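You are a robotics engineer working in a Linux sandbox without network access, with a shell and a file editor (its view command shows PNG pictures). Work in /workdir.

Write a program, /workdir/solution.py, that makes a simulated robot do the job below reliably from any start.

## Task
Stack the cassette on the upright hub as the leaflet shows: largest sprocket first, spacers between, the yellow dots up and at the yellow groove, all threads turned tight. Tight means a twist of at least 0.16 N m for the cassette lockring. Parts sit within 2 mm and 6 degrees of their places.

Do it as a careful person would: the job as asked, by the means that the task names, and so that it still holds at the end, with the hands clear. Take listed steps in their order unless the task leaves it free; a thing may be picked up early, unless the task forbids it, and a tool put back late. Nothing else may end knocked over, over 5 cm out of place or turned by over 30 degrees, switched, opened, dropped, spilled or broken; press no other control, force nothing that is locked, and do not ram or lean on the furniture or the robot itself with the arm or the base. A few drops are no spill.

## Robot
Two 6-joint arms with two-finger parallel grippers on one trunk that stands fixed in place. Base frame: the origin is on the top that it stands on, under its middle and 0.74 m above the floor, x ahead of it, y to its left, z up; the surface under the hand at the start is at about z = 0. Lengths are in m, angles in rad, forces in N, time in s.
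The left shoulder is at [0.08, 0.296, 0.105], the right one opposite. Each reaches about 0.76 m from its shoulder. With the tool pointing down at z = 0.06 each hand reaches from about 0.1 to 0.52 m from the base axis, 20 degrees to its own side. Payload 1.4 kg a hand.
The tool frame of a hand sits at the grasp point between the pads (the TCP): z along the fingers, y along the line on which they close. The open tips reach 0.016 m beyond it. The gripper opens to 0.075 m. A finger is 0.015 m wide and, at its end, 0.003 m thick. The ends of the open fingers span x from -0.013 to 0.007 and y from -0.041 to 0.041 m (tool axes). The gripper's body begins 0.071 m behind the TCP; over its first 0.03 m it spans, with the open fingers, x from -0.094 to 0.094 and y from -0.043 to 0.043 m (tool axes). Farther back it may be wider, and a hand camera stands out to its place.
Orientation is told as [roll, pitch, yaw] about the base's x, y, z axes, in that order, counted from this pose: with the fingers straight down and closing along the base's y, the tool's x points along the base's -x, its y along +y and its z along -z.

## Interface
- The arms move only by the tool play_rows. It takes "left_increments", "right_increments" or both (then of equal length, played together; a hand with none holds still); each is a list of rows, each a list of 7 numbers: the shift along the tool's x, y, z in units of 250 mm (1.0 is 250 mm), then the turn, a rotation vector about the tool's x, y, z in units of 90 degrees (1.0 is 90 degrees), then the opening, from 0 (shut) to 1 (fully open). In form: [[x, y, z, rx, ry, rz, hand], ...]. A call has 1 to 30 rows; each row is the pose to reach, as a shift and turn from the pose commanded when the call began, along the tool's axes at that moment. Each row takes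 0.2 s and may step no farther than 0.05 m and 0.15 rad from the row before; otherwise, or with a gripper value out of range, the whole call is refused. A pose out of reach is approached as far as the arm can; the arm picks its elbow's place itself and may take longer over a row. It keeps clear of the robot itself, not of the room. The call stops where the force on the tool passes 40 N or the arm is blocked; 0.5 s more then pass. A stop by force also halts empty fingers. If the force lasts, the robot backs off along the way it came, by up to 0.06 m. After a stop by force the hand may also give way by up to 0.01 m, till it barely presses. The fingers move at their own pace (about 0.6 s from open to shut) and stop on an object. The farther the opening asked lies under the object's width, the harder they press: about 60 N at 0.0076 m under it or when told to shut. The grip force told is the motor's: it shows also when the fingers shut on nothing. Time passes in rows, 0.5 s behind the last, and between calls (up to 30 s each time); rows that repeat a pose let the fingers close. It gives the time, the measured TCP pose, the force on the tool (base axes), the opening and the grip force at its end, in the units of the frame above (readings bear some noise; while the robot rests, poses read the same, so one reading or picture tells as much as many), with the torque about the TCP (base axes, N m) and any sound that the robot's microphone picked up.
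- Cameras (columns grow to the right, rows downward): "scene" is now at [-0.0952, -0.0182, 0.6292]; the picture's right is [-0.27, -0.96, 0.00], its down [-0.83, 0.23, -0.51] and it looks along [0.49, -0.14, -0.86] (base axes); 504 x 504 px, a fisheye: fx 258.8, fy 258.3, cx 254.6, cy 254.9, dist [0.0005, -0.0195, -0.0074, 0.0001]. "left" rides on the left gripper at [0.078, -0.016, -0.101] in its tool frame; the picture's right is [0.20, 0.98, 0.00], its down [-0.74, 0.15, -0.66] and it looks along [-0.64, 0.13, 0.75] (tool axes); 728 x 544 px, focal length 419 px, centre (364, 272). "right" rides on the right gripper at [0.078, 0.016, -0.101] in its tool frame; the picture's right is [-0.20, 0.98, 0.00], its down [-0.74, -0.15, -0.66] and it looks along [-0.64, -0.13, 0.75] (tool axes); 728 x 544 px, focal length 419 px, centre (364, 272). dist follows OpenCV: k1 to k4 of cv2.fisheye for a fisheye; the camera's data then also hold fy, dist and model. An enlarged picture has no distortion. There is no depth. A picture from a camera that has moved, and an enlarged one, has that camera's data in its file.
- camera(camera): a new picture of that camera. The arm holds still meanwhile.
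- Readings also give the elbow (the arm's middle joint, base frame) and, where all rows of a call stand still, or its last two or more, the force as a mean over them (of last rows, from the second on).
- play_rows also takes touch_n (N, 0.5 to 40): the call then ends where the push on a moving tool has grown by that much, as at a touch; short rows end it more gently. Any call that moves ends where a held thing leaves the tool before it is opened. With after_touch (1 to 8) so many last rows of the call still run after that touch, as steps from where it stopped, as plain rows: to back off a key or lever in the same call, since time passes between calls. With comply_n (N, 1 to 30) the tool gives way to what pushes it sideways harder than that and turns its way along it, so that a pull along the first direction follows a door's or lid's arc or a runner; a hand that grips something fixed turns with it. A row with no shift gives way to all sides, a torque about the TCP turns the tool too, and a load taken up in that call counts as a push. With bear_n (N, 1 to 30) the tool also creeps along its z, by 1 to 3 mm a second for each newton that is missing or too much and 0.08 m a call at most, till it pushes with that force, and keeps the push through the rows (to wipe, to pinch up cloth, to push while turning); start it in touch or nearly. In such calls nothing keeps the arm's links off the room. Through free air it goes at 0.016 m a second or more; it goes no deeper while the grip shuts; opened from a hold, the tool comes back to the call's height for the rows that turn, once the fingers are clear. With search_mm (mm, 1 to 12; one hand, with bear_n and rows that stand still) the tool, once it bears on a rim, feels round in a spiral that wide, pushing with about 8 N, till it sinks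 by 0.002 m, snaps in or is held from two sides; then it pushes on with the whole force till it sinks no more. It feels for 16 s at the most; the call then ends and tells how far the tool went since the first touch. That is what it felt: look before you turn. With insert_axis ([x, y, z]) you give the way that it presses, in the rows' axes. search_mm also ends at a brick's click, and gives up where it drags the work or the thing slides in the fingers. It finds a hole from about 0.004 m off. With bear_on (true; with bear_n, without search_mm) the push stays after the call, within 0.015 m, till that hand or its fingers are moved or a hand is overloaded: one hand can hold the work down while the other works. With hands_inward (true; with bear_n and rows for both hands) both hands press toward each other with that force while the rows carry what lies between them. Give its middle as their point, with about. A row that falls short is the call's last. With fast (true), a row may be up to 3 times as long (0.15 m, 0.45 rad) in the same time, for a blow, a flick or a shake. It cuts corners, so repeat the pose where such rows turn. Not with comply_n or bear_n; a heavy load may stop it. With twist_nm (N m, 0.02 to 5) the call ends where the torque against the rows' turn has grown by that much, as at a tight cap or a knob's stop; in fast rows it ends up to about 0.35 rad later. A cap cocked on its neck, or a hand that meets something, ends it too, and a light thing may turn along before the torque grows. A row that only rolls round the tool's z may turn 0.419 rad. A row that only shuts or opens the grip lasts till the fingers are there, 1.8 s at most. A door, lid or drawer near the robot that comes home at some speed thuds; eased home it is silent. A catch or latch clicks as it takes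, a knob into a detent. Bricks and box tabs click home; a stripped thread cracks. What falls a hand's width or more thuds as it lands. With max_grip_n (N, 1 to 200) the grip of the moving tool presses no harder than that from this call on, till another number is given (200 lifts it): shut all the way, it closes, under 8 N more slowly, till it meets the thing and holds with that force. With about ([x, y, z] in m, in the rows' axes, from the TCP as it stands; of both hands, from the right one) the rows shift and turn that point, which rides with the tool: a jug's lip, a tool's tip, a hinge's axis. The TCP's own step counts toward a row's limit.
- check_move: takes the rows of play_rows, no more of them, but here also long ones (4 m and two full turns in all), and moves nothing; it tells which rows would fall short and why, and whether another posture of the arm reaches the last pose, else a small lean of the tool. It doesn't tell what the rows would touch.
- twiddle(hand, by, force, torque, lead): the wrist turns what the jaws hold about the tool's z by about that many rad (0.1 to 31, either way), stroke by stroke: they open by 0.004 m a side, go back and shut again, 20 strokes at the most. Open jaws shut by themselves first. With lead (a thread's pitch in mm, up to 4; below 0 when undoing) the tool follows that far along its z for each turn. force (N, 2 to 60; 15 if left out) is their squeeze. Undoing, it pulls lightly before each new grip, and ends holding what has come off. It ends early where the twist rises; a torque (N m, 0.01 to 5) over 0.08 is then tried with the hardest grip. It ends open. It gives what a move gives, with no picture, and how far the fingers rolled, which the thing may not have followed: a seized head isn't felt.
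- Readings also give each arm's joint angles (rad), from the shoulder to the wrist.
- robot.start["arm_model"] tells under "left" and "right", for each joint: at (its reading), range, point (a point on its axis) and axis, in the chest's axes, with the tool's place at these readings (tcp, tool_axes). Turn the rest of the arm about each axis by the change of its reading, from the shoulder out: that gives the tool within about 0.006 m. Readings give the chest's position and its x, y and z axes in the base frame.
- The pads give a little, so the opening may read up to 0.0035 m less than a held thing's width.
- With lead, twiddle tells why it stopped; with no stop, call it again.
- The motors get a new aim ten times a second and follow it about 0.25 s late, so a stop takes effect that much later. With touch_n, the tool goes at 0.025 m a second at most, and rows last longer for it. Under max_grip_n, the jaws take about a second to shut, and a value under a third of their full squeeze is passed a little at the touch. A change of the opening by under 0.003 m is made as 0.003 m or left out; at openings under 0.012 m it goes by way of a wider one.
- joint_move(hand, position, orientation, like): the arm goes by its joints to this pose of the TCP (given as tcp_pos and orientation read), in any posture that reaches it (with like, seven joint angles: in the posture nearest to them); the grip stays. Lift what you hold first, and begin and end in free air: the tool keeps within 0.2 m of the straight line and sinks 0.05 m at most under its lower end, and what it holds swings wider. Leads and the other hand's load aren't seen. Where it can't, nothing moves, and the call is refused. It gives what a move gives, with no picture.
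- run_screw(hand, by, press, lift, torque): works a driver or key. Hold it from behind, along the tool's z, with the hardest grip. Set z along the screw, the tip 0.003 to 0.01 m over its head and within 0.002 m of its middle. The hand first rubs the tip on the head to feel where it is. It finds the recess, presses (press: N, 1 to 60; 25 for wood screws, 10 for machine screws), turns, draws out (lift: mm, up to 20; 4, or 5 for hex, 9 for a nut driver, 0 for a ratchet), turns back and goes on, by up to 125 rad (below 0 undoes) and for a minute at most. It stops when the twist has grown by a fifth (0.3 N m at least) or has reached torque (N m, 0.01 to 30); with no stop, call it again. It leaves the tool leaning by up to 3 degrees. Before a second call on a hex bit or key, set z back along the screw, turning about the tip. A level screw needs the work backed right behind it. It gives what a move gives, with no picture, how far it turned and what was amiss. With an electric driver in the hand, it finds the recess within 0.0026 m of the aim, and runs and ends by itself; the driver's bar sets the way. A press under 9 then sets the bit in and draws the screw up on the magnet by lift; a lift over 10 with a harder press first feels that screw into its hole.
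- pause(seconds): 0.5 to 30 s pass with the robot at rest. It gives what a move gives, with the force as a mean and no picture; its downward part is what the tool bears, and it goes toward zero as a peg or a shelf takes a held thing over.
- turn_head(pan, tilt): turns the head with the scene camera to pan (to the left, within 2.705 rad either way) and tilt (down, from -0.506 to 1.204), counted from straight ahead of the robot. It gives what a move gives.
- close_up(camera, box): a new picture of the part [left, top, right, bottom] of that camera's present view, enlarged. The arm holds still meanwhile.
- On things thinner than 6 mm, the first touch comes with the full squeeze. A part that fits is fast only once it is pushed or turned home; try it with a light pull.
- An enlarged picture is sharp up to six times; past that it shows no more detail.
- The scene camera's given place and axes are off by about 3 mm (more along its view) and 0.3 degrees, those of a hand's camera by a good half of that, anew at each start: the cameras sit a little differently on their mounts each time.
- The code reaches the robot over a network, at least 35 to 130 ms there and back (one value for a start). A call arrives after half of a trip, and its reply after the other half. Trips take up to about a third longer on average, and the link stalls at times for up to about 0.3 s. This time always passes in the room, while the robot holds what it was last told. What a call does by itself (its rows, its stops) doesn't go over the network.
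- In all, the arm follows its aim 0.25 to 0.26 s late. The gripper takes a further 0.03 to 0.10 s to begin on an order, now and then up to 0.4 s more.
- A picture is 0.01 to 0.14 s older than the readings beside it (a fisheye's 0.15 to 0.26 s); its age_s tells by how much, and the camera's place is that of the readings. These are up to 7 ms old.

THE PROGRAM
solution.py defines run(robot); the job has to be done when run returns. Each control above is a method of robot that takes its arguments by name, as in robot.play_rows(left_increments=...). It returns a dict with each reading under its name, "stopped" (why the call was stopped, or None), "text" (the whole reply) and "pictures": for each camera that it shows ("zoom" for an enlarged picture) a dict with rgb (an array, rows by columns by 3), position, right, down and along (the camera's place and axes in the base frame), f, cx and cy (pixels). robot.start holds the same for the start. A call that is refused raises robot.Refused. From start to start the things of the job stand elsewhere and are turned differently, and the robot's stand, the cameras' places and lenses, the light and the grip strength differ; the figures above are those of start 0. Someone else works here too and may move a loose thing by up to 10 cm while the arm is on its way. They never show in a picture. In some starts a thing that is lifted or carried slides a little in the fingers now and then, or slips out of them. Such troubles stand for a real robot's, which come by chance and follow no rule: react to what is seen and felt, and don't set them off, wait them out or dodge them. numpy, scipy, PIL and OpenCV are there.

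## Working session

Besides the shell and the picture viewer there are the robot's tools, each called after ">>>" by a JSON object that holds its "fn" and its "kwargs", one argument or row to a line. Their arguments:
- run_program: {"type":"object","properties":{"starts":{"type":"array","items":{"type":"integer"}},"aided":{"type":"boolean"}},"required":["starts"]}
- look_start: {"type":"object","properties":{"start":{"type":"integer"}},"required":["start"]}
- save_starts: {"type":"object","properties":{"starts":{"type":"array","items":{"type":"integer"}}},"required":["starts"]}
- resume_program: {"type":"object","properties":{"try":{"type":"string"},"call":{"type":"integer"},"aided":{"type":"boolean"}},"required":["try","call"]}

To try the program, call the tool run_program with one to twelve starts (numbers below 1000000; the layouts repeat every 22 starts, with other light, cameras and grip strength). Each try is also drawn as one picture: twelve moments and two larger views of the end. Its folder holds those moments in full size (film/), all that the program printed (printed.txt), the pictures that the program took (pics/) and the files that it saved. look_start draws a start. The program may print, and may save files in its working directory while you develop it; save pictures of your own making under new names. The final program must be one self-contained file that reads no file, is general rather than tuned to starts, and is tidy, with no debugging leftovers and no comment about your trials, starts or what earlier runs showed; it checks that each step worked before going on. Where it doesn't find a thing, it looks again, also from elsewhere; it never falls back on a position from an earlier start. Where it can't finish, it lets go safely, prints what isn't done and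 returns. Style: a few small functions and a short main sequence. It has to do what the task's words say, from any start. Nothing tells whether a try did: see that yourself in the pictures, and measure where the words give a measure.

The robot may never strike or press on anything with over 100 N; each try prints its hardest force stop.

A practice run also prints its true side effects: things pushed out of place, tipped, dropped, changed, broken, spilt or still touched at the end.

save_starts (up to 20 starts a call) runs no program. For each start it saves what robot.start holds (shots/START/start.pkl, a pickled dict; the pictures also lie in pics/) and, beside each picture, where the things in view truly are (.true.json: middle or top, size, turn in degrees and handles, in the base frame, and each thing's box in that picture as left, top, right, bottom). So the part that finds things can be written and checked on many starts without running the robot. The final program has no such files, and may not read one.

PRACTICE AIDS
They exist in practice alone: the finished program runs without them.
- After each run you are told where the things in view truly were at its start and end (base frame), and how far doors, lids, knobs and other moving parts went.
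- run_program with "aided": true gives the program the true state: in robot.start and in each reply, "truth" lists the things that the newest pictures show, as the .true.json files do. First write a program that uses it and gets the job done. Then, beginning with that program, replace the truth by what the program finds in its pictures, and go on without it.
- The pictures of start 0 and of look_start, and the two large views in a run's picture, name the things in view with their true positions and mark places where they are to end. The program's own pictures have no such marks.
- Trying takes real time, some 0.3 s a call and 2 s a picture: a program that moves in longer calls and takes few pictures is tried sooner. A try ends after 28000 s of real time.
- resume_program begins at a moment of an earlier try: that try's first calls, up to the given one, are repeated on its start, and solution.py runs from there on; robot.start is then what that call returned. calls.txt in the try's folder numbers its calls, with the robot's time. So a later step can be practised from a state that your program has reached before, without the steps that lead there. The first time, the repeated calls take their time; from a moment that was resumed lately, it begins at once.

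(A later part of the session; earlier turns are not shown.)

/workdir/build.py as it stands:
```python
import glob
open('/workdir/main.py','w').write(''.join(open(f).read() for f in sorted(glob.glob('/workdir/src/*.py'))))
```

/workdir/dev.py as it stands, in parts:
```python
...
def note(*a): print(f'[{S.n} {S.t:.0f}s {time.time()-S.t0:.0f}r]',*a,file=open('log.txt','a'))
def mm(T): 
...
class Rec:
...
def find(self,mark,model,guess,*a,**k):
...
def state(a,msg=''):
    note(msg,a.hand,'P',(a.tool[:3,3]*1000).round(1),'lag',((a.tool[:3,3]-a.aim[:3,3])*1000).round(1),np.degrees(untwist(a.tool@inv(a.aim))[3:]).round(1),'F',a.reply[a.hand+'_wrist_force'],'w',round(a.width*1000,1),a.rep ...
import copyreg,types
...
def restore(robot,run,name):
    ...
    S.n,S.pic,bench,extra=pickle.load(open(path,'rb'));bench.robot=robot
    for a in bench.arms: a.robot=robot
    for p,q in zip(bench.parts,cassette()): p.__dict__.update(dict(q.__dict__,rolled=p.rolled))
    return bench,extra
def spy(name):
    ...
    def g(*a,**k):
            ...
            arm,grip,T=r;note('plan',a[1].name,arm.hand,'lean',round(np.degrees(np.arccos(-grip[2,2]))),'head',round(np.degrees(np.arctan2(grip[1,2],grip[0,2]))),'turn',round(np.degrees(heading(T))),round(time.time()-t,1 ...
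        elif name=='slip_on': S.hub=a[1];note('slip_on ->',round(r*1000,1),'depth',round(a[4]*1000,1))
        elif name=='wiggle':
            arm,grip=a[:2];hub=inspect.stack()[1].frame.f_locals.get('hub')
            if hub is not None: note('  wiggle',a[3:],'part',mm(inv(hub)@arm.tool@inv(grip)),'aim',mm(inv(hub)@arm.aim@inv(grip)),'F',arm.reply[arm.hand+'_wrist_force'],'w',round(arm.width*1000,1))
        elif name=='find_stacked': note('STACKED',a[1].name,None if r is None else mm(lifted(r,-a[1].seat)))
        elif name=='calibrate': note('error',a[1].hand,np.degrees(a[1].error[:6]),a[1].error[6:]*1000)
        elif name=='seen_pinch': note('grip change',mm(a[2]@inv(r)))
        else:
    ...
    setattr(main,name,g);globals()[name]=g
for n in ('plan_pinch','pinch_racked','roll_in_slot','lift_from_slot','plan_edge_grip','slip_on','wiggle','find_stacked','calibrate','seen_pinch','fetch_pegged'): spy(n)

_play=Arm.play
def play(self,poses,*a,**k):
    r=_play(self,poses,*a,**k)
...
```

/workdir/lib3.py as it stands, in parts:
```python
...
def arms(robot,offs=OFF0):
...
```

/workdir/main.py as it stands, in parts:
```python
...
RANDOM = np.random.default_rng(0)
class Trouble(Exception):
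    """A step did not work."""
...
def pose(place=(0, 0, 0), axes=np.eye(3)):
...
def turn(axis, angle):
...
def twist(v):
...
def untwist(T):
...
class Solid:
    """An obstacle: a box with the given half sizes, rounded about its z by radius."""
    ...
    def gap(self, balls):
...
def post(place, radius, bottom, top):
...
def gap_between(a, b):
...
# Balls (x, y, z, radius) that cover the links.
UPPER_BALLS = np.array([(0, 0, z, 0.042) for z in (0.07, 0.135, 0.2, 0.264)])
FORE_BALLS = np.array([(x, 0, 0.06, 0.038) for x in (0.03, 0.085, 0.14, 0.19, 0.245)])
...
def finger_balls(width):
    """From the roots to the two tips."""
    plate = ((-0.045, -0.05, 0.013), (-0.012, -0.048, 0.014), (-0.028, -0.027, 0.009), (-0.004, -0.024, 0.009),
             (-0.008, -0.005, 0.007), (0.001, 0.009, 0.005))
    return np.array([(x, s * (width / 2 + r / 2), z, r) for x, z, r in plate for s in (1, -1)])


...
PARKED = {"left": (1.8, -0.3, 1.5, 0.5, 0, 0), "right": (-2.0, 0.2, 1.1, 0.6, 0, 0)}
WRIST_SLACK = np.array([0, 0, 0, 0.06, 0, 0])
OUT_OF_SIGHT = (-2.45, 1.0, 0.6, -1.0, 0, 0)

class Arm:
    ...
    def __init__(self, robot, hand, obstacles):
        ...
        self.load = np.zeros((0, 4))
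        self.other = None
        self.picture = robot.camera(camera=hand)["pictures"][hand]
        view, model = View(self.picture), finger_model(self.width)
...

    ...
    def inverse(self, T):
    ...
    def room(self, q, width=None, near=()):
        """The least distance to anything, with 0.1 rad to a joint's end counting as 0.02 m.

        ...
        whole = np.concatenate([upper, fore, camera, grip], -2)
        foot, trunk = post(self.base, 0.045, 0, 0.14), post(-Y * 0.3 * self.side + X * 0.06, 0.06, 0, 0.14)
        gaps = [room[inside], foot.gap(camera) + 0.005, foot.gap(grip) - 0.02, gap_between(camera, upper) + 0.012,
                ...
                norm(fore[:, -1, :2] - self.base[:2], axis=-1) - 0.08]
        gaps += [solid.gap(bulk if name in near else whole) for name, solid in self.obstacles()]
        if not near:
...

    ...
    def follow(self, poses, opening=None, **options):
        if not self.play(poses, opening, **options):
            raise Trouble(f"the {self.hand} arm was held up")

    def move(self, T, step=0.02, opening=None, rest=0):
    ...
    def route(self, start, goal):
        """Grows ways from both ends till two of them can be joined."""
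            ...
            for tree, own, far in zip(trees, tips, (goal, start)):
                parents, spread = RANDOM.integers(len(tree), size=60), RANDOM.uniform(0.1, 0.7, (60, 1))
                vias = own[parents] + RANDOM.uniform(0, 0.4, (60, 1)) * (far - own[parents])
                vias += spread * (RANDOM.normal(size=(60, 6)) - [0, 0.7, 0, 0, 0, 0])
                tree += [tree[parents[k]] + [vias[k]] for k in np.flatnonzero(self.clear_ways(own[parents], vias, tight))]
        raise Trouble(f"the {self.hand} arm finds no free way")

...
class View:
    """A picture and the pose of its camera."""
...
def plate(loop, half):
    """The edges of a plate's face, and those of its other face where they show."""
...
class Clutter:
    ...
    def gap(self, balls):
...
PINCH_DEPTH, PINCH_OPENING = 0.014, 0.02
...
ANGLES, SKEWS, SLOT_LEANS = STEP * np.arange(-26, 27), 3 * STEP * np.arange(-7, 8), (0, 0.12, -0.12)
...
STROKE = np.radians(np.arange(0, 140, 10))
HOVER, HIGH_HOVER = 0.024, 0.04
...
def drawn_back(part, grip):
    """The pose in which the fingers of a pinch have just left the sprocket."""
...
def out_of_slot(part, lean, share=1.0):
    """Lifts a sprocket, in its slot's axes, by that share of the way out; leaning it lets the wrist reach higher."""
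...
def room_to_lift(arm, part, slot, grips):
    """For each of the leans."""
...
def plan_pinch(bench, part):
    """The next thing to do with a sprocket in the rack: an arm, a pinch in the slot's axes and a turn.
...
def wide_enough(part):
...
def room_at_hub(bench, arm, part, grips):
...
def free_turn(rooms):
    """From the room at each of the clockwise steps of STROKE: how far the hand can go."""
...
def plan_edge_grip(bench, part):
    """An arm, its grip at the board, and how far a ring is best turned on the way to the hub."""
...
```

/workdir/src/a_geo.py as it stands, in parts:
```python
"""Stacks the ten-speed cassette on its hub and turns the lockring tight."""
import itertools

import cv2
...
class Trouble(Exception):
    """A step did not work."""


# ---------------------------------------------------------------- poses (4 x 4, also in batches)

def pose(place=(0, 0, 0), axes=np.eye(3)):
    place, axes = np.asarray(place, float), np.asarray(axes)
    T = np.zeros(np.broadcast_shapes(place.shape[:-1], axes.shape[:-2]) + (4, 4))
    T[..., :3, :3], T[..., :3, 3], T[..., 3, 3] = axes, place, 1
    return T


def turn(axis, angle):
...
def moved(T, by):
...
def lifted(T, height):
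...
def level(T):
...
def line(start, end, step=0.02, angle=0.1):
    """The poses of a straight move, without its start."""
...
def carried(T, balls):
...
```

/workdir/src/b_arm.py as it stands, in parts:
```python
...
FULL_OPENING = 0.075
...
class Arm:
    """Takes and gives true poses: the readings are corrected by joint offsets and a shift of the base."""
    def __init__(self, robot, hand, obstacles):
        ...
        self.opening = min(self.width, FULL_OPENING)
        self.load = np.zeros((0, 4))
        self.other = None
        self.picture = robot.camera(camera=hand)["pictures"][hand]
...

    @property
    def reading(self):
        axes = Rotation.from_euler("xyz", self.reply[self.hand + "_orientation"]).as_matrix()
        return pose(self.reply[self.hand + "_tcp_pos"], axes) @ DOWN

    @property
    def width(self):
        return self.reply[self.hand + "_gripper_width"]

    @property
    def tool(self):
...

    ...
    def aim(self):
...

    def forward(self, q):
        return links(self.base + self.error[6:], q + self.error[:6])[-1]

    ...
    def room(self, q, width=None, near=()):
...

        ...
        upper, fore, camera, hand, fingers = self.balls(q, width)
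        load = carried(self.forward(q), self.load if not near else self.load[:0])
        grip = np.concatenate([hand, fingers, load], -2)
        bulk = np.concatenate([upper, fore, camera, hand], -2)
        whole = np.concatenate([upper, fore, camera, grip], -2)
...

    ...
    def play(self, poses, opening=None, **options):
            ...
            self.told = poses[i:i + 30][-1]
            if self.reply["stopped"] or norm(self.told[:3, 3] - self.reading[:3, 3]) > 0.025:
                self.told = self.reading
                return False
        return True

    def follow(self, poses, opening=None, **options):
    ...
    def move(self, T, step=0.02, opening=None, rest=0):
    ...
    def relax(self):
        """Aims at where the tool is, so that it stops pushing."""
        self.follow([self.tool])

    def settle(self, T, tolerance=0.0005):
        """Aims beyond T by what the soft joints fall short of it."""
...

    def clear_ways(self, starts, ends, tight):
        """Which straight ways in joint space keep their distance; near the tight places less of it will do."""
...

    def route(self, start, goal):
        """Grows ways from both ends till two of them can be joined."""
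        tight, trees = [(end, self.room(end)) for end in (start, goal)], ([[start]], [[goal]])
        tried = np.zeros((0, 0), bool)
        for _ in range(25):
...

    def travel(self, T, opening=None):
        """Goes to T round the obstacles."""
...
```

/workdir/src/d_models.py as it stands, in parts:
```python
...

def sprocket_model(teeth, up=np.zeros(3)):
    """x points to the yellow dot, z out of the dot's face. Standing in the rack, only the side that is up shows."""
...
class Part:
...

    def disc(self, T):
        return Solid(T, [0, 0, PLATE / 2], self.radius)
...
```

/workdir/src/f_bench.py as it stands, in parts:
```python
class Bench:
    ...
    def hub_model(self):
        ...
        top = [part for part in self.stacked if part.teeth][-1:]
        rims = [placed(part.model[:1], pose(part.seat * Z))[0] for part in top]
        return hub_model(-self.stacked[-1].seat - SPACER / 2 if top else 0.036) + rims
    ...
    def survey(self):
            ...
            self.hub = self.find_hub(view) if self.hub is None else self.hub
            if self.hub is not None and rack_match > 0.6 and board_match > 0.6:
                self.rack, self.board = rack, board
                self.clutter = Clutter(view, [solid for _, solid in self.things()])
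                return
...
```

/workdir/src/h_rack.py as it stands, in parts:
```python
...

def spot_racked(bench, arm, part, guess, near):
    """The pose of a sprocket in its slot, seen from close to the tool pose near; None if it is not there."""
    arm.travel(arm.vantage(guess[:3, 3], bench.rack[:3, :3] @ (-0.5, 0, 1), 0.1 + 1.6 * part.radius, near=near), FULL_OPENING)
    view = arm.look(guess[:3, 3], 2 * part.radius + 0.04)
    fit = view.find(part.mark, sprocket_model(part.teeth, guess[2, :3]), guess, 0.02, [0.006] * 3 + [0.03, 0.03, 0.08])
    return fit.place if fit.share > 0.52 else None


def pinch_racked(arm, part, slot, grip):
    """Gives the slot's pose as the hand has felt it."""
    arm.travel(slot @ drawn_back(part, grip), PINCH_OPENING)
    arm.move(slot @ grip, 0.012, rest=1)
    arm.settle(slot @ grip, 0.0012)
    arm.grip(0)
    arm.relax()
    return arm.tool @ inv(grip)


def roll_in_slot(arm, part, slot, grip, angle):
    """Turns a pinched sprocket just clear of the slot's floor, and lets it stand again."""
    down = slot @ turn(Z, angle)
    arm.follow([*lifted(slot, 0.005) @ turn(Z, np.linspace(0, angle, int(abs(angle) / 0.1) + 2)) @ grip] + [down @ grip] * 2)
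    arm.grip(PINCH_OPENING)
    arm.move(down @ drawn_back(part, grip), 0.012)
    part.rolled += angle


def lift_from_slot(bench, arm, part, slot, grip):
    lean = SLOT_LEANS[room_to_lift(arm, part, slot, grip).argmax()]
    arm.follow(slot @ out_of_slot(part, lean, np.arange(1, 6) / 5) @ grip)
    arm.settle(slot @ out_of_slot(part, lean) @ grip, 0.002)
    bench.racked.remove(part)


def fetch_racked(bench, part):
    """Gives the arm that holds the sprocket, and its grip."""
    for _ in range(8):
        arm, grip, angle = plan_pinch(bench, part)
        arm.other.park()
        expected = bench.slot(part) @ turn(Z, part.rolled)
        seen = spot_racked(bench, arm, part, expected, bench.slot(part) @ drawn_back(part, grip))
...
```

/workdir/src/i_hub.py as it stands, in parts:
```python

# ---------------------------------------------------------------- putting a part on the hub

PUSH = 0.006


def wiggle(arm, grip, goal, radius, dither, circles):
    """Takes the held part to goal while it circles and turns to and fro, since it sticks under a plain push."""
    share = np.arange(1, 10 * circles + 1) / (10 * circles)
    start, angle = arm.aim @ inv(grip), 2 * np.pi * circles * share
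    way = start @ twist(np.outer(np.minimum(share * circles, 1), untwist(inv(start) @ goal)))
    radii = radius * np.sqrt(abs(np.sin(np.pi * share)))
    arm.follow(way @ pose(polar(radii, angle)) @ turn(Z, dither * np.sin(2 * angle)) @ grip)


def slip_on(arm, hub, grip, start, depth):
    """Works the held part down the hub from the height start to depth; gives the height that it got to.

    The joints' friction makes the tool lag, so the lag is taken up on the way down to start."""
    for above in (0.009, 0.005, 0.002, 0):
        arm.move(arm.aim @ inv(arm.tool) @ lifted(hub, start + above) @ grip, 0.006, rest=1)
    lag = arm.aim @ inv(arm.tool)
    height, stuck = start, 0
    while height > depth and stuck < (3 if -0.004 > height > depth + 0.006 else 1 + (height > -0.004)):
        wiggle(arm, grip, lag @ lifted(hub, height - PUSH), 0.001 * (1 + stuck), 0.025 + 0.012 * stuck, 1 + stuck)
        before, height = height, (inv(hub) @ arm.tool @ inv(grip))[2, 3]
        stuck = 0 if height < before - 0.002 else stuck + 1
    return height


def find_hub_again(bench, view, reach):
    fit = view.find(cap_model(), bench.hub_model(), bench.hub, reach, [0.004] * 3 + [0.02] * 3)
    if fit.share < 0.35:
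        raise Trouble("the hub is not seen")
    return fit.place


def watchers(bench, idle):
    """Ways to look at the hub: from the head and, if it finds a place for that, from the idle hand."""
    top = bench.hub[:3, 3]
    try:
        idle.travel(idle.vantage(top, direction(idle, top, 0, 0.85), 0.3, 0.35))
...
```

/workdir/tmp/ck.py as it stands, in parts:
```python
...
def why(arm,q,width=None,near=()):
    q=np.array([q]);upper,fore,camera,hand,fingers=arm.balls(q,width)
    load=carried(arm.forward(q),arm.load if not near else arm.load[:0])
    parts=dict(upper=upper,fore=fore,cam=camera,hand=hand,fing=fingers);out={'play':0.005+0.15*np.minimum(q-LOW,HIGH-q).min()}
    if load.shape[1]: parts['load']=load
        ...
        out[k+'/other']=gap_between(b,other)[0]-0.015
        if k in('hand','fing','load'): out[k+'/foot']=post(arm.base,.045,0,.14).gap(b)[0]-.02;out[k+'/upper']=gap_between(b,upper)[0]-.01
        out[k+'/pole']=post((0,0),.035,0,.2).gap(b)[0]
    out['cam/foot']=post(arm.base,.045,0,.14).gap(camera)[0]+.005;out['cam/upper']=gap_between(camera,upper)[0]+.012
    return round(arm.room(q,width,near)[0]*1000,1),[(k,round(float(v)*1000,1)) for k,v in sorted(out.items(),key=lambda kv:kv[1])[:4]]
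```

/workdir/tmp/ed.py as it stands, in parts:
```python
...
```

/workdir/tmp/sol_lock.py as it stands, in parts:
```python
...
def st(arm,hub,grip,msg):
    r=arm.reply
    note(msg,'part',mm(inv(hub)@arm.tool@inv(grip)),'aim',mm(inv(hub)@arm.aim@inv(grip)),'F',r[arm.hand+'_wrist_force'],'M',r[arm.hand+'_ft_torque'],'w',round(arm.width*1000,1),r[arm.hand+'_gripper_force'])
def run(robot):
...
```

```bash
cd /workdir
tail -28 runs/033_start9/log.txt | cut -c1-210; python3 sheet.py 033_start9 2 700 'f075*jpg' 'f074*jpg' 'f071*jpg' 'f073*jpg'; grep -c "slip_on" runs/033*/log.txt; grep -h "slip_on" runs/033*/log.txt | awk '{print $6,$8}' | awk '{if ($1>$2+0.5) printf "%s/%s  ",$1,$2}'
```

```text
[401 824s 925r] f067 spot_racked share 0.59 off [-0.5 -0.3 -0.9] [-0.2  2.5 -0.1] at [314.9 305.8  49.4]
[405 832s 933r] pinch_racked left P [316.2 301.6  90.4] lag [0. 0. 0.] [-0.  0. -0.] F [0.0, 0.3, 1.2] w 0.7 52.5
[407 834s 938r] lift_from_slot left P [316.6 301.  111. ] lag [-0.5 -0.1 -2.5] [-0.2  0.4 -0.1] F [1.9, -0.2, 0.7] w 0.7 53.2
[412 852s 968r] f068 find_hub_again share 0.46 off [-1.2  0.9  0.5] [0.5 0.2 1.5] at [312.7 113.8 162.5]
[414 853s 971r] f069 seen_pinch share 0.67 off [-1.7 -1.   1.4] [-0.1  1.3  2.8] at [313.1 115.8 183.2]
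[415 853s 973r] f070 seen_pinch share 0.52 off [-2.2 -0.1  1.2] [-1.   0.8  2.3] at [313.7 115.  183. ]
[415 853s 973r] grip change [-2.9 -1.3 -0. ] [-0.5  1.1  2.5]
[420 861s 985r]   wiggle (0.001, 0.025, 1) part [-0.  -0.5  0.4] [0.  0.2 0.1] aim [ 0.3 -0.8 -0.8] [-0.1 -0.   0.1] F [0.5, 0.1, 0.0] w 0.7
[421 864s 990r]   wiggle (0.001, 0.025, 1) part [ 0.3 -0.8 -5.6] [-0.5  0.  -0.2] aim [ 0.3 -0.8 -3.5] [-0.1 -0.   0.1] F [0.5, 1.1, -0.7] w 0.7
[422 866s 994r]   wiggle (0.001, 0.025, 1) part [  0.9  -0.6 -11.9] [-0.4 -0.2  0. ] aim [ 0.3 -0.8 -9.4] [-0.1 -0.   0.1] F [-0.7, 2.0, -0.5] w 0.7
[423 869s 1004r]   wiggle (0.001, 0.025, 1) part [  0.5  -0.7 -15.7] [0.1 0.1 0.1] aim [  0.3  -0.8 -15.7] [-0.1 -0.   0.1] F [0.4, -0.6, -1.2] w 0.7
[423 869s 1004r] slip_on -> -15.7 depth -12.0
[429 886s 1033r] f071 find_stacked share 0.56 off [-0.2 -0.1 -0.3] [0.4 0.5 0.1] at [311.7 114.8 144.6]
[429 886s 1034r] STACKED the 18 tooth sprocket [ 0. -0. -0.] [0.4 0.5 0.1]
[429 886s 1034r] CHECKPOINT 11 call 429
[429 886s 1034r] plan spacer 6 right lean 30 head 0 turn -120 0.2
[432 895s 1043r] f072 spot_pegged share 0.97 off [ 1.2 -0.6 -0. ] [-0.2  0.3 -0. ] at [ 359.8 -129.7   26.4]
[437 901s 1051r] fetch_pegged right P [ 355.9 -130.1   65.6] lag [ 0.1 -0.8 -3.4] [-0.2  0.3 -0.2] F [-0.5, -0.8, -1.1] w 39.6 54.1
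[439 905s 1058r] f073 line_up share 0.91 off [-0.8 -0.9  1.2] [-0.7 -0.8 -0. ] at [314.  112.9 188.4]
[439 905s 1059r] f074 find_hub_again share 0.64 off [-0.1 -1.   0.5] [-0.4  0.   1.3] at [311.6 115.7 162.5]
[444 913s 1069r]   wiggle (0.001, 0.025, 1) part [-0.9  0.7 -4.9] [ 0.1  0.2 -0. ] aim [ 0.1 -0.5 -3.5] [0.  0.1 0.3] F [-3.2, -5.2, -3.6] w 39.6
[445 915s 1075r]   wiggle (0.001, 0.025, 1) part [ -0.9   0.5 -11.1] [-0.1  0.2  0.1] aim [  0.1  -0.5 -11.4] [0.  0.1 0.3] F [0.7, 0.4, 1.7] w 39.6
[446 918s 1092r]   wiggle (0.001, 0.025, 1) part [ -0.8   0.4 -11.5] [-0.6  0.6 -0.1] aim [  0.1  -0.4 -17.6] [0.  0.1 0.3] F [1.3, 1.5, 3.3] w 39.6
[446 918s 1092r] slip_on -> -11.5 depth -14.1
[452 930s 1115r] f075 find_stacked share 0.52 off [-1.1 -0.1  2.9] [-7.4 15.1  0. ] at [312.6 114.9 149.8]
[452 930s 1115r] STACKED spacer 6 [-0.1  0.2  4.1] [-7.4 15.1  0. ]
[452 930s 1115r] CHECKPOINT end call 452
[452 930s 1115r] mem 219 cpu 50.417865573
runs/033_start0/log.txt:3
runs/033_start1/log.txt:12
runs/033_start16/log.txt:4
runs/033_start2/log.txt:19
runs/033_start7/log.txt:14
runs/033_start9/log.txt:15
-32.5/-33.8  -32.4/-33.8  -28.5/-29.9  -24.2/-25.9  -20.5/-22.0  -3.1/-31.8  -1.8/-31.8  -0.8/-31.8  -0.5/-31.8  -31.9/-33.8  -25.9/-29.9  -22.2/-23.9  -24.0/-25.9  -19.8/-22.0  -16.4/-18.0  -13.0/-14.1  -8.5/-10.1  0.9/-6.2  -4.9/-6.2  -32.6/-33.8  -26.9/-27.8  -28.1/-29.9  -25.1/-25.9  -17.1/-18.0  -12.5/-14.1  -1.3/-31.8  -0.6/-31.8  -32.1/-33.8  -24.0/-27.8  -23.9/-25.9  0.2/-20.0  -19.9/-22.0  -16.6/-18.0  -11.5/-14.1  
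```

View /workdir/tmp/a.png

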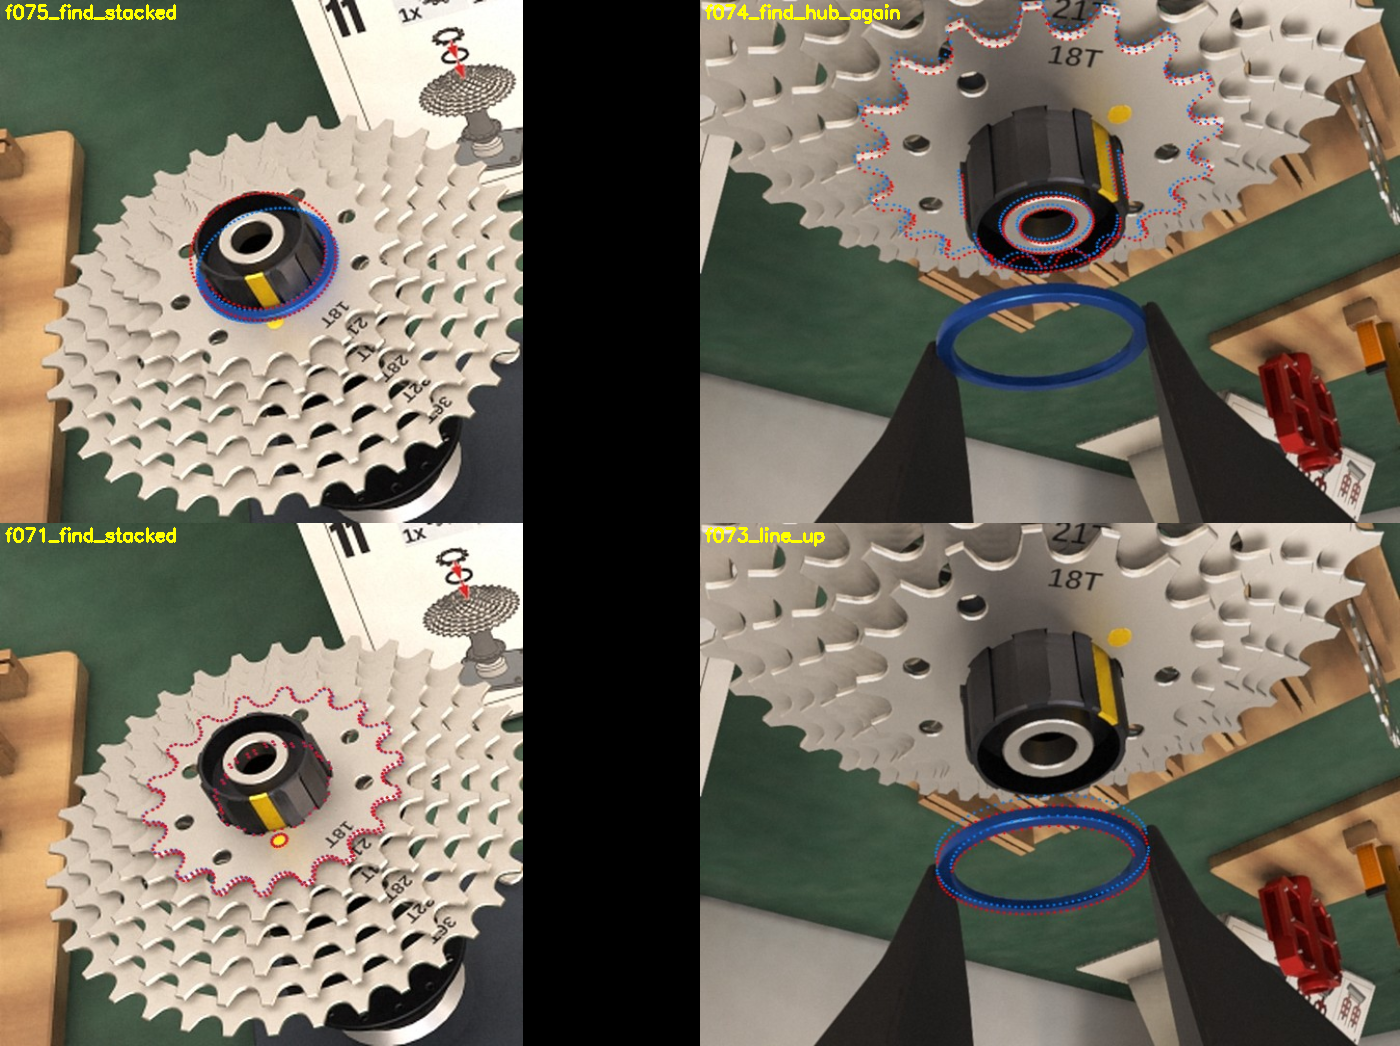

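```bash
cd /workdir/tmp; cat > e1.py <<'E'
from ed import *
sub('src/a_geo.py',
('UPPER_BALLS = np.array([(0, 0, z, 0.042) for z in (0.07, 0.135, 0.2, 0.264)])',
 'UPPER_BALLS = np.array([(0, 0, z, r) for z, r in ((0, 0.036), (0.041, 0.036), (0.1, 0.028), (0.15, 0.03), (0.21, 0.032), (0.264, 0.042))])'),
('''    plate = ((-0.045, -0.05, 0.013), (-0.012, -0.048, 0.014), (-0.028, -0.027, 0.009), (-0.004, -0.024, 0.009),
             (-0.008, -0.005, 0.007), (0.001, 0.009, 0.005))
    return np.array([(x, s * (width / 2 + r / 2), z, r) for x, z, r in plate for s in (1, -1)])
''','''    plate = ((-0.081, -0.063, 0.016), (-0.042, -0.055, 0.015), (-0.005, -0.055, 0.016), (-0.028, -0.027, 0.009),
             (-0.004, -0.024, 0.009), (-0.008, -0.005, 0.007), (0.001, 0.009, 0.005))
    return np.array([(x, s * (width / 2 + r - 0.003), z, r) for x, z, r in plate for s in (1, -1)])
'''))
between('src/b_arm.py','        foot, trunk = post(','        gaps += [solid.gap','''        plate, far_base = Solid(pose(self.base * (1, 1, 0)), [0.034, 0.093, 0.049]), post(self.other.base, 0.06, 0, 0.14)
        gaps = [room[inside], TRUNK.gap(whole), far_base.gap(whole), norm(fore[:, -1, :2] - self.base[:2], axis=-1) - 0.08]
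        for balls, margin in ((camera, 0.002), (grip, 0.011)):
            gaps += [plate.gap(balls) - margin, gap_between(balls, upper) - margin]
        gaps += [0.06 * norm(q - barred, axis=-1) for barred in self.barred]
''')
sub('src/b_arm.py',
('OUT_OF_SIGHT =','TRUNK = Solid(pose(0.035 * X) @ turn(Y, -0.37), [0, 0, 0.7], 0.034)\nOUT_OF_SIGHT ='),
('        self.other = None\n','        self.other, self.barred = None, []\n'),
('''        if not self.play(poses, opening, **options):
            raise''','''        if not self.play(poses, opening, **options):
            self.barred.append(self.inverse(self.tool))
            raise'''),
('''                parents, spread = RANDOM.integers(len(tree), size=60), RANDOM.uniform(0.1, 0.7, (60, 1))
                vias = own[parents] + RANDOM.uniform(0, 0.4, (60, 1)) * (far - own[parents])
                vias += spread * (RANDOM.normal(size=(60, 6)) - [0, 0.7, 0, 0, 0, 0])
''','''                parents, spread = RANDOM.integers(len(tree), size=60), RANDOM.uniform(0.1, 0.7, (60, 1))
                vias = own[parents] + RANDOM.uniform(0, 0.4, (60, 1)) * (far - own[parents])
                vias += spread * (RANDOM.normal(size=(60, 6)) - [0, 0.7, 0, 0, 0, 0])
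'''))
sub('dev.py',("    for a in bench.arms: a.robot=robot\n","    for a in bench.arms: a.robot=robot;a.__dict__.setdefault('barred',[])\n"))
E
python3 e1.py; cd ..; python3 build.py; cd tmp; cat > t1.py <<'E'
from ck import *
import main
b=ck('033_start0');a=b.arms[0];q=a.inverse(a.aim);print(why(a,q),a.opening,a.width)
for s in range(8):
    main.RANDOM=np.random.default_rng(s);t=time.time()
    try: w=a.route(q,np.array(PARKED['left']));print(len(w),round(time.time()-t,1))
    except Trouble: print('fail',round(time.time()-t,1))
for s in (1,7):
    b=ck(f'033_start{s}');a=b.arms[1];print(a.room([a.inverse(a.tool)],near=('x',)))
E
python3 t1.py
```

```text
(np.float64(6.8), [('fing/hub', 6.8), ('fore/pole', 14.4), ('play', 22.4), ('fing/flange', 47.0)]) 0.012 0.0118
6 1.6
4 0.3
4 0.3
4 0.3
6 1.1
4 1.0
6 3.0
4 0.4
[-0.]
[-0.01]
```

```bash
cd /workdir/tmp; cat > e1.py <<'E'
from ed import *
sub('src/b_arm.py',
('''    def route(self, start, goal):
        """Grows ways from both ends till two of them can be joined."""
        tight, trees = [(end, self.room(end)) for end in (start, goal)], ([[start]], [[goal]])
''','''    def ways_out(self, q):
        """Ways of small steps from a tight place to where there is more room."""
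        ways = [[q]]
        while self.room(ways[-1][-1]) < 0.025 and len(ways) < 5:
            steps = ways[-1][-1] + RANDOM.normal(0, 0.08, (200, 1, 6)) * np.linspace(0, 1, 7)[:, None]
            room = self.room(steps)
            ways.append(ways[-1] + [steps[np.argmax(room[:, -1] + 10 * room.min(1)), -1]])
        return ways

    def route(self, start, goal):
        """Grows ways from both ends till two of them can be joined."""
        tight, trees = [(end, self.room(end)) for end in (start, goal)], (self.ways_out(start), self.ways_out(goal))
'''))
between('src/b_arm.py','    def settle(','    def clear_ways','''    def settle(self, T, across=0.001, height=0.0006):
        """Aims beyond T by what the soft joints fall short of it; since they stick and slip, that may take some tries."""
        for _ in range(8):
            miss = untwist(inv(self.tool) @ T)
            if (abs(T - self.tool)[:3, 3] < (across, across, height)).all() and norm(miss[3:]) < 0.015:
                return
            if norm((self.tool - self.aim)[:3, 3] / (0.008, 0.008, 0.018)) > 1:
                raise Trouble(f"the {self.hand} hand touches something")
            self.move(self.aim @ twist(0.8 * miss), 0.01)

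''')
sub('src/h_rack.py',('arm.settle(slot @ grip, 0.0012)','arm.settle(slot @ grip, height=0.0012)'),('arm.settle(slot @ out_of_slot(part, lean) @ grip, 0.002)','arm.settle(slot @ out_of_slot(part, lean) @ grip, 0.002, 0.002)'))
E
python3 e1.py; cd ..; python3 build.py; cd tmp; python3 t1.py; cd ..; (python3 -W ignore tmp/dry.py 0 0 1 2 3 4 5 6 7 8 9 10 > tmp/dry_a.txt 2>&1 &) ; python3 -W ignore tmp/dry.py 0 11 12 13 14 15 16 17 18 19 20 21 2>&1 | cut -c1-300; cut -c1-300 tmp/dry_a.txt
```

```text
(np.float64(6.8), [('fing/hub', 6.8), ('fore/pole', 14.4), ('play', 22.4), ('fing/flange', 47.0)]) 0.012 0.0118
6 0.8
6 1.1
7 4.5
5 0.9
6 2.1
6 2.6
5 0.9
7 3.7
[-0.]
[-0.01]
Traceback (most recent call last):
  File "/workdir/tmp/dry.py", line 46, in <module>
    arm,grips=plan_strokes(b,part);out.append(f'lock {arm.hand[0]} {5*(len(grips)-1)} lean{np.degrees(np.arccos(-grips[0][2,2])):.0f}');plan_edge_grip(b,part)
              ^^^^^^^^^^^^
NameError: name 'plan_strokes' is not defined
```

```bash
cd /workdir/tmp; cat > e1.py <<'E'
from ed import *
between('src/b_arm.py','    def ways_out(','    def route','')
sub('src/b_arm.py',('(self.ways_out(start), self.ways_out(goal))','([[start]], [[goal]])'),
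('        self.load = np.zeros((0, 4))\n','        self.part, self.hold = None, np.eye(4)\n'),
('''        load = carried(self.forward(q), self.load if not near else self.load[:0])
        grip = np.concatenate([hand, fingers, load], -2)
''','''        load = [carried(self.forward(q) @ inv(self.hold), self.part.balls())] if self.part and not near else []
        grip = np.concatenate([hand, fingers, *load], -2)
'''),
('''    def forward(self, q):''','''    @property
    def held(self):
        """The pose of the part in the hand; hold is the tool's pose in that part's frame."""
        return self.tool @ inv(self.hold)

    @property
    def lag(self):
        return self.aim @ inv(self.tool)

    def forward(self, q):'''),
('''            if self.reply["stopped"] or norm(self.told[:3, 3] - self.reading[:3, 3]) > 0.025:
                self.told = self.reading
                return False
        return True
''','''            if self.reply["stopped"] or "out of reach" in self.reply["text"]:
                self.aim_anew()
                return False
        return True

    def aim_anew(self):
        """After a call that ended early, the commanded pose is set to a known one."""
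        self.told = self.reading
        with contextlib.suppress(self.robot.Refused):
            self.reply = self.robot.joint_move(hand=self.hand, position=self.reply[self.hand + "_tcp_pos"],
                                               orientation=self.reply[self.hand + "_orientation"])
'''),
('        self.follow([self.tool])\n','        self.move(self.tool)\n'))
sub('src/a_geo.py',('import itertools\n','import contextlib\nimport itertools\n'),
('''    """A step did not work."""
''','''    """A step did not work."""


def retry(times, step, recover):
    """Gives what the step gives; after a trouble it recovers and tries again."""
    for _ in range(times - 1):
        try:
            return step()
        except Trouble:
            recover()
    return step()
'''))
sub('src/d_models.py',('def sprocket_model(','''def beside_hub(model, top):
    """Without the edges that the hub hides, which stands that far out of the part."""
    def trimmed(edges):
        def shown_edges(eye):
            points, along, out = edges(eye)
            sight = points[:, None] + (eye - points)[:, None] * np.linspace(0.2, 1, 5)[:, None] * top / eye[2]
            keep = norm(sight[..., :2], axis=-1).min(1) > 0.0178
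            return points[keep], along[keep], out[keep]
        return shown_edges
    return [(name, trimmed(edges)) for name, edges in model] if top > 0.002 else model


def sprocket_model('''))
sub('src/f_bench.py',('rims = [placed(part.model[:1], pose(part.seat * Z))[0] for part in top]','rims = [placed(beside_hub(part.model[:1], -part.seat), pose(part.seat * Z))[0] for part in top]'),
('''            if self.hub is not None and rack_match > 0.6 and board_match > 0.6:
                self.rack, self.board = rack, board
''','''            self.rack, self.board = rack if rack_match > 0.6 else self.rack, board if board_match > 0.6 else self.board
            if not any(thing is None for thing in (self.hub, self.rack, self.board)):
'''))
between('src/h_rack.py','def spot_racked',None,'''def spot_racked(bench, arm, part, guess, near):
    """The pose of a sprocket in its slot, seen from close to the tool pose near."""
    arm.travel(arm.vantage(guess[:3, 3], bench.rack[:3, :3] @ (-0.5, 0, 1), 0.1 + 1.6 * part.radius, near=near), FULL_OPENING)
    view = arm.look(guess[:3, 3], 2 * part.radius + 0.04)
    fit = view.find(part.mark, sprocket_model(part.teeth, guess[2, :3]), guess, 0.02, [0.006] * 3 + [0.03, 0.03, 0.08])
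    if fit.share < 0.48:
        raise Trouble(f"{part.name} is not seen in the rack")
    return fit.place


def pinch_racked(arm, part, slot, grip):
    """Gives the slot's pose as the hand has felt it."""
    arm.travel(slot @ drawn_back(part, grip), PINCH_OPENING)
    arm.move(slot @ grip, 0.012, rest=1)
    arm.settle(slot @ grip, height=0.0012)
    arm.grip(0)
    arm.relax()
    if not part.fits(arm.width):
        raise Trouble(f"the fingers have missed {part.name}")
    return arm.tool @ inv(grip)


def roll_in_slot(arm, part, slot, grip, angle):
    """Turns a pinched sprocket just clear of the slot's floor, and lets it stand again."""
    down = slot @ turn(Z, angle)
    arm.follow([*lifted(slot, 0.005) @ turn(Z, np.linspace(0, angle, int(abs(angle) / 0.1) + 2)) @ grip] + [down @ grip] * 2)
    part.rolled += angle
    arm.grip(PINCH_OPENING)
    arm.move(down @ drawn_back(part, grip), 0.012)


def lift_from_slot(bench, arm, part, slot, grip):
    lean = SLOT_LEANS[room_to_lift(arm, part, slot, grip).argmax()]
    try:
        arm.follow(slot @ out_of_slot(part, lean, np.arange(1, 6) / 5) @ grip)
        arm.settle(slot @ out_of_slot(part, lean) @ grip, 0.002, 0.002)
    except Trouble:
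        arm.move(slot @ grip, 0.005)
        raise
    bench.racked.remove(part)
    arm.part, arm.hold = part, turn(Z, -part.rolled) @ grip


def fetch_racked(bench, part):
    """Gives the arm that holds the sprocket."""
    for _ in range(8):
        arm, grip, angle = plan_pinch(bench, part)
        arm.other.park()
        expected = bench.slot(part) @ turn(Z, part.rolled)
        seen = spot_racked(bench, arm, part, expected, bench.slot(part) @ drawn_back(part, grip))
        bench.note_racked(part, seen)
        if norm(untwist(inv(expected) @ seen) / [0.02, 0.02, 0.02, 0.1, 0.1, 0.06]) > 1:
            continue
        slot = pinch_racked(arm, part, seen @ turn(Z, -part.rolled), grip)
        if not angle:
            lift_from_slot(bench, arm, part, slot, grip)
            return arm
        roll_in_slot(arm, part, slot, grip, angle)
    raise Trouble(f"{part.name} could not be turned in the rack")


# ---------------------------------------------------------------- taking a part from the board

def spot_pegged(arm, part, guess, reach):
    view = arm.look(guess[:3, 3], 2 * part.radius + 2 * reach)
    fit = view.find(part.mark, part.model, guess, reach, [reach / 4] * 3 + [0.03, 0.03, 0.06])
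    if fit.share < 0.45:
        raise Trouble(f"{part.name} is not seen on the board")
    return fit.place


def fetch_pegged(bench, part):
    """Gives the arm that holds the part."""
    arm, grip, turned = plan_edge_grip(bench, part)
    arm.other.park()
    peg = bench.board @ part.peg
    arm.travel(lifted(peg, 0.03) @ grip, wide_enough(part))
    seen = spot_pegged(arm, part, peg, 0.022)
    seen = level(seen) if part.teeth else pose(seen[:3, 3], peg[:3, :3])
    bench.board = moved(bench.board, seen[:3, 3] - peg[:3, 3])
    arm.follow([*line(arm.aim, lifted(seen, 0.008) @ grip, 0.01), *line(lifted(seen, 0.008) @ grip, seen @ grip, 0.004)])
    arm.settle(seen @ grip)
    arm.grip(0)
    arm.relax()
    arm.move(lifted(arm.aim, 0.03), 0.008)
    if not part.fits(arm.width):
        raise Trouble(f"the fingers have missed {part.name}")
    arm.part, arm.hold = part, turned @ grip
    return arm
''')
sub('src/d_models.py',('    def disc(self, T):','''    def fits(self, width):
        """Whether fingers that read this width hold the part."""
        return 0.0003 < width < 0.003 if self.peg is None else abs(width + 0.0012 - 2 * self.radius) < 0.003

    def disc(self, T):'''))
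open('/workdir/src/i_hub.py','w').write('''

# ---------------------------------------------------------------- putting a part on the hub

PUSH, ON_RIM = 0.006, 0.0006


def wiggle(arm, goal, radius, dither, circles):
    """Takes the held part to goal while it circles and turns to and fro, since it sticks under a plain push."""
    share = np.arange(1, 10 * circles + 1) / (10 * circles)
    start, angle = arm.aim @ inv(arm.hold), 2 * np.pi * circles * share
    way = start @ twist(np.outer(np.minimum(share * circles, 1), untwist(inv(start) @ goal)))
    radii = radius * np.sqrt(abs(np.sin(np.pi * share)))
    arm.follow(way @ pose(polar(radii, angle)) @ turn(Z, dither * np.sin(2 * angle)) @ arm.hold)


def height_over(arm, hub):
    return (inv(hub) @ arm.held)[2, 3]


def lower(arm, hub, height):
    """Takes the held part down the hub's axis, and takes up the soft joints' lag on the way."""
    for above in (0.009, 0.005, 0.002, 0):
        arm.move(arm.lag @ lifted(hub, height + above) @ arm.hold, 0.006, rest=1)


def slip_on(arm, hub, depth):
    """Works the held part down the hub to that depth; gives the height that it got to."""
    height, stuck = 0.003, 0
    lower(arm, hub, height)
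    lag = arm.lag
    while height > depth and stuck < (3 if -0.004 > height > depth + 0.006 else 1 + (height > -0.004)):
        wiggle(arm, lag @ lifted(hub, height - PUSH), 0.001 * (1 + stuck), 0.025 + 0.012 * stuck, 1 + stuck)
        before, height = height, height_over(arm, hub)
        stuck = 0 if height < before - 0.002 else stuck + 1
    return height


def find_hub_again(bench, view, reach):
    fit = view.find(cap_model(), bench.hub_model(), bench.hub, reach, [0.004] * 3 + [0.02] * 3)
    if fit.share < 0.35:
        raise Trouble("the hub is not seen")
    return fit.place


def watchers(bench, idle):
    """Ways to look at the hub: from the head and, if it finds a place for that, from the idle hand."""
    top = bench.hub[:3, 3]
    try:
        idle.travel(idle.vantage(top, direction(idle, top, 0, 0.85), 0.3, 0.35))
        error = bench.hub @ inv(find_hub_again(bench, idle.look(top - 0.02 * Z, 0.17), 0.012))
    except Trouble:
        idle.park()
        return [bench.look]

    def look(point, size):
        view = idle.look(point, size)
        return View(view.picture, error @ view.place)
    return [bench.look, look]


def seen_pinch(arm, looks, guess, height_doubt):
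    """The hold as the watchers see it; each of them is in doubt about the distance."""
    part, firmness, pull = arm.part, np.diag(np.array([0.01, 0.01, height_doubt, 0.1, 0.1, 0.1]) ** -2), np.zeros(6)
    for look in looks:
        view = look(guess[:3, 3], 2 * part.radius + 0.05)
        fit = view.find(part.model, part.model, guess, 0.012, [0.003] * 3 + [0.05, 0.05, 0.03])
        if fit.share > 0.4:
            depth = np.r_[0.01 * (inv(guess) @ view.place)[:3, 3], 0, 0, 0]
            weight = inv(inv(fit.firmness) + np.outer(depth, depth) + np.diag(np.repeat([0.0003, 0.005], 3) ** 2))
            firmness, pull = firmness + weight, pull + weight @ untwist(inv(guess) @ fit.place)
    if not pull.any():
        raise Trouble(f"{part.name} is not seen in the hand")
    return inv(guess @ twist(np.linalg.solve(firmness, pull))) @ arm.tool


def put_on_pinched(bench, arm):
    """The hand's own camera sees a pinched sprocket edge on, so the other cameras line it up."""
    part, hub = arm.part, bench.hub
    arm.travel(lifted(hub, HIGH_HOVER) @ arm.hold)
    looks = watchers(bench, arm.other)
    arm.move(arm.lag @ lifted(hub, 0.02) @ arm.hold, rest=2)
    arm.hold = seen_pinch(arm, looks, arm.held, 0.003)
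    for _ in range(4):
        height = slip_on(arm, hub, part.seat + 0.005)
        if height < -0.007:
            hold, down = arm.hold, level(arm.held)
            arm.part = None
            arm.follow(lifted(down, np.array([0.002, 0.004, 0.004])) @ hold, 0.012)
            return arm.move(lifted(down, 0.004) @ drawn_back(part, hold), 0.006)
        arm.move(lifted(arm.aim, PUSH / 2), rest=2)
        arm.hold = seen_pinch(arm, looks, lifted(arm.held, ON_RIM - height_over(arm, hub)), 0.0005)
        arm.move(lifted(arm.aim, 0.014), 0.005)
    raise Trouble(f"{part.name} does not go on the hub")


def line_up(bench, arm):
    """Goes over the hub and looks at it and the held part with the hand's camera; gives the hub's pose."""
    part = arm.part
    arm.travel(lifted(bench.hub, HOVER + 0.006 * part.threaded) @ arm.hold)
    view = arm.look(bench.hub[:3, 3] + 0.008 * Z, 0.11)
    held = view.find(part.mark, part.model, arm.held, 0.005, [0.002] * 3 + [0.04, 0.04, 0.06 if part.teeth else 0.0001])
    if held.share < 0.35:
        raise Trouble(f"{part.name} is not seen in the hand")
    arm.hold = inv(held.place) @ arm.tool
    return pose(find_hub_again(bench, view, 0.012)[:3, 3], bench.hub[:3, :3]) if False else find_hub_again(bench, view, 0.012)


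def feel_rim(arm, hub):
    """The height that the held part reads when it is set down beside the middle, on the hub's rim."""
    lower(arm, moved(hub, 0.004 * X), 0.004)
    arm.move(lifted(arm.aim, -0.003 - PUSH), 0.003, rest=1)
    height = height_over(arm, hub)
    arm.move(lifted(arm.aim, 0.014), 0.005)
    return height


def let_go(arm, rise):
    arm.part = None
    arm.relax()
    arm.grip(min(arm.width + 0.008, FULL_OPENING))
    arm.move(lifted(arm.aim, rise), 0.008)


def put_on_by_edge(bench, arm):
    part, hub = arm.part, line_up(bench, arm)
    on = feel_rim(arm, hub) - 0.0013 if part.seat > -0.002 else max(-0.0045, part.seat + 0.002)
    if slip_on(arm, hub, max(on, part.seat + 0.001) if part.seat > -0.002 else part.seat + 0.001) > on:
        raise Trouble(f"{part.name} does not go on the hub")
    let_go(arm, 0.012 - part.seat)


def find_stacked(bench, part):
    """How the part lies on the hub, in the hub's frame."""
    guess, model = lifted(bench.hub, part.seat), beside_hub(part.model, -part.seat)
    view = bench.look(guess[:3, 3], 2 * part.radius + 0.05)
    fit = view.find(model, model, guess, 0.008, [0.002] * 3 + [0.03, 0.03, 0.02])
    if fit.share < 0.35:
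        raise Trouble(f"{part.name} is not seen on the hub")
    sight = fit.place[:3, 3] - view.place[:3, 3]
    return inv(bench.hub) @ moved(fit.place, sight * ((bench.hub - fit.place)[:2, 3] @ sight[:2]) / (sight[:2] @ sight[:2]))


# ---------------------------------------------------------------- the lockring

ON_THREAD, LEAD, TIGHT = 0.008, 0.00106, 0.3


def screw_on(bench, arm):
    pass


# ---------------------------------------------------------------- the job

def start_over(bench):
    """Draws the empty hands back, and looks where things are now."""
    for arm in bench.arms:
        arm.play([arm.aim] * 2, np.clip(arm.width + 0.012, PINCH_OPENING, FULL_OPENING))
        arm.play(line(arm.aim, arm.aim @ pose(-0.04 * Z), 0.01))
    bench.survey()


def lift_off(bench, arm):
    """Takes the held part straight up, if it is at the hub."""
    x, y, z = (inv(bench.hub) @ arm.held)[:3, 3]
    if np.hypot(x, y) < 0.03 and z < HOVER:
        arm.move(lifted(arm.aim, HOVER + PUSH - z), 0.005)
    arm.other.park()


def stack(bench, part):
    fetch, put_on = (fetch_racked, put_on_pinched) if part.peg is None else (fetch_pegged, screw_on if part.threaded else put_on_by_edge)
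    arm = retry(4, lambda: fetch(bench, part), lambda: start_over(bench))
    retry(2 if part.peg is None else 6, lambda: put_on(bench, arm), lambda: lift_off(bench, arm))
    bench.stacked.append(part)
    arm.other.park()
    arm.park()
    return find_stacked(bench, part)


def prepare(bench):
    for arm in bench.arms:
        arm.rise()
    bench.survey()
    for arm in bench.arms[::-1]:
        arm.other.park()
        calibrate(bench, arm)
''')
sub('src/i_hub.py',('pose(find_hub_again(bench, view, 0.012)[:3, 3], bench.hub[:3, :3]) if False else ',''))
sub('dev.py',("a.__dict__.setdefault('barred',[])","a.__dict__.setdefault('barred',[]);a.__dict__.setdefault('part',None);a.__dict__.setdefault('hold',np.eye(4))"),
("S.hub=a[1];note('slip_on ->',round(r*1000,1),'depth',round(a[4]*1000,1))","note('slip_on ->',round(r*1000,1),'depth',round(a[2]*1000,1))\n        elif name=='feel_rim': note('rim',round(r*1000,1))"),
("arm,grip=a[:2];hub=","arm,grip=a[0],a[0].hold;hub="),("note('  wiggle',a[3:],","note('  wiggle',a[4],"),
("mm(a[2]@inv(r))","mm(a[0].hold@inv(r))"),("'seen_pinch','fetch_pegged')","'seen_pinch','fetch_pegged','feel_rim')"),
("            snd=[","            if name=='play_rows' and 'out of reach' in r['text']: note('  !!',[l for l in r['text'].split('\\n') if 'out of reach' in l])\n            snd=["),
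("_play=Arm.play\n","""_init=Trouble.__init__
def tinit(self,*a):
    _init(self,*a);note('  ?? trouble',a,[f.function for f in inspect.stack()[1:7] if f.function not in('g','<lambda>','retry')])
Trouble.__init__=tinit
_play=Arm.play
"""))
sub('tmp/ck.py',("    load=carried(arm.forward(q),arm.load if not near else arm.load[:0])\n","    load=carried(arm.forward(q)@inv(arm.hold),arm.part.balls() if arm.part and not near else np.zeros((0,4)))\n"),
("post(arm.base,.045,0,.14).gap(b)[0]-.02;out[k+'/upper']=gap_between(b,upper)[0]-.01","plate.gap(b)[0]-.011;out[k+'/upper']=gap_between(b,upper)[0]-.011"),
("post((0,0),.035,0,.2).gap(b)[0]","TRUNK.gap(b)[0]"),("post(arm.base,.045,0,.14).gap(camera)[0]+.005;out['cam/upper']=gap_between(camera,upper)[0]+.012","plate.gap(camera)[0]-.002;out['cam/upper']=gap_between(camera,upper)[0]-.002"),
("    q=np.array([q]);","    plate=Solid(pose(arm.base*(1,1,0)),[.034,.093,.049]);q=np.array([q]);"))
E
python3 e1.py; cd ..; python3 build.py; python3 -c "import main"
cat > solution.py <<'E'
import sys; sys.path.insert(0,'/workdir')
from dev import *
import resource,traceback
def st(arm,hub,msg):
    r=arm.reply
    note(msg,'part',mm(inv(hub)@arm.held),'aim',mm(inv(hub)@arm.aim@inv(arm.hold)),'F',r[arm.hand+'_wrist_force'],'M',r[arm.hand+'_ft_torque'],'w',round(arm.width*1000,1))
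def run(robot):
    robot=Rec(robot)
    bench,_=restore(robot,'033_start2','18')
    try:
        r=stack(bench,bench.parts[18])
        part=bench.parts[19]
        arm=fetch_pegged(bench,part)
        hub=line_up(bench,arm);note('hold',mm(arm.hold@pose([0.006,0,0.015])))
        lower(arm,hub,0.0105);lag=arm.lag
        main.wiggle(arm,lag@lifted(hub,0.004),0.001,0.0,1)
        hub=lifted(hub,height_over(arm,hub)-0.008)
        span=free_turn(room_at_hub(bench,arm,part,turn(Z,-STROKE)@arm.hold))
        height=0.008;push=0.004
        for k in range(30):
            a=np.linspace(0,span,int(span/0.06)+2)[1:]
            start=arm.aim
            done=arm.play(lag@lifted(hub,height-push-a/2/np.pi*0.00106)@turn(Z,-a)@arm.hold,twist_nm=0.25);st(arm,hub,f'stroke {k} {done}')
            if not done: break
            push=0.001
            if k==0:
                arm.move(lifted(arm.aim,0.009),0.003,rest=1);st(arm,hub,'pulled')
            arm.relax();arm.grip(arm.width+0.008)
            arm.follow(lag@lifted(hub,height)@turn(Z,np.linspace(-span,0,int(span/0.14)+2))@arm.hold)
            view=arm.look(hub[:3,3],0.07)
            fit=view.find(part.model,part.model,lifted(hub,height),0.004,[0.002]*3+[0.04,0.04,0.06])
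            note('seen',mm(inv(hub)@fit.place),'axis',mm(inv(hub)@on_axis(view,fit.place,hub)))
            height=max(height-span/2/np.pi*0.00106,part.seat)
            arm.settle(lifted(hub,height)@arm.hold,0.0015);lag=arm.lag
            arm.grip(0);st(arm,hub,'gripped')
            if not part.fits(arm.width): arm.grip(0.047);break
        arm.follow([arm.aim]*3);st(arm,hub,'zero rows')
        bench.look(hub[:3,3],0.08);arm.look(hub[:3,3],0.08)
        note(robot.pause(seconds=0.5)['text'])
        about=arm.aim@inv(arm.hold)
        for d in range(3,40,3):
            arm.move(about@turn(Z,-np.radians(d))@arm.hold,rest=1);st(arm,hub,f'over {d}')
        let_go(arm,0.02);arm.park();find_stacked(bench,part)
    except Trouble as e: note('TROUBLE',e,[x.name for x in traceback.extract_tb(e.__traceback__)][2:])
def on_axis(view,T,hub):
    sight=T[:3,3]-view.place[:3,3]
    return moved(T,sight*((hub-T)[:2,3]@sight[:2])/(sight[:2]@sight[:2]))
E
```

```text
(no output)
```

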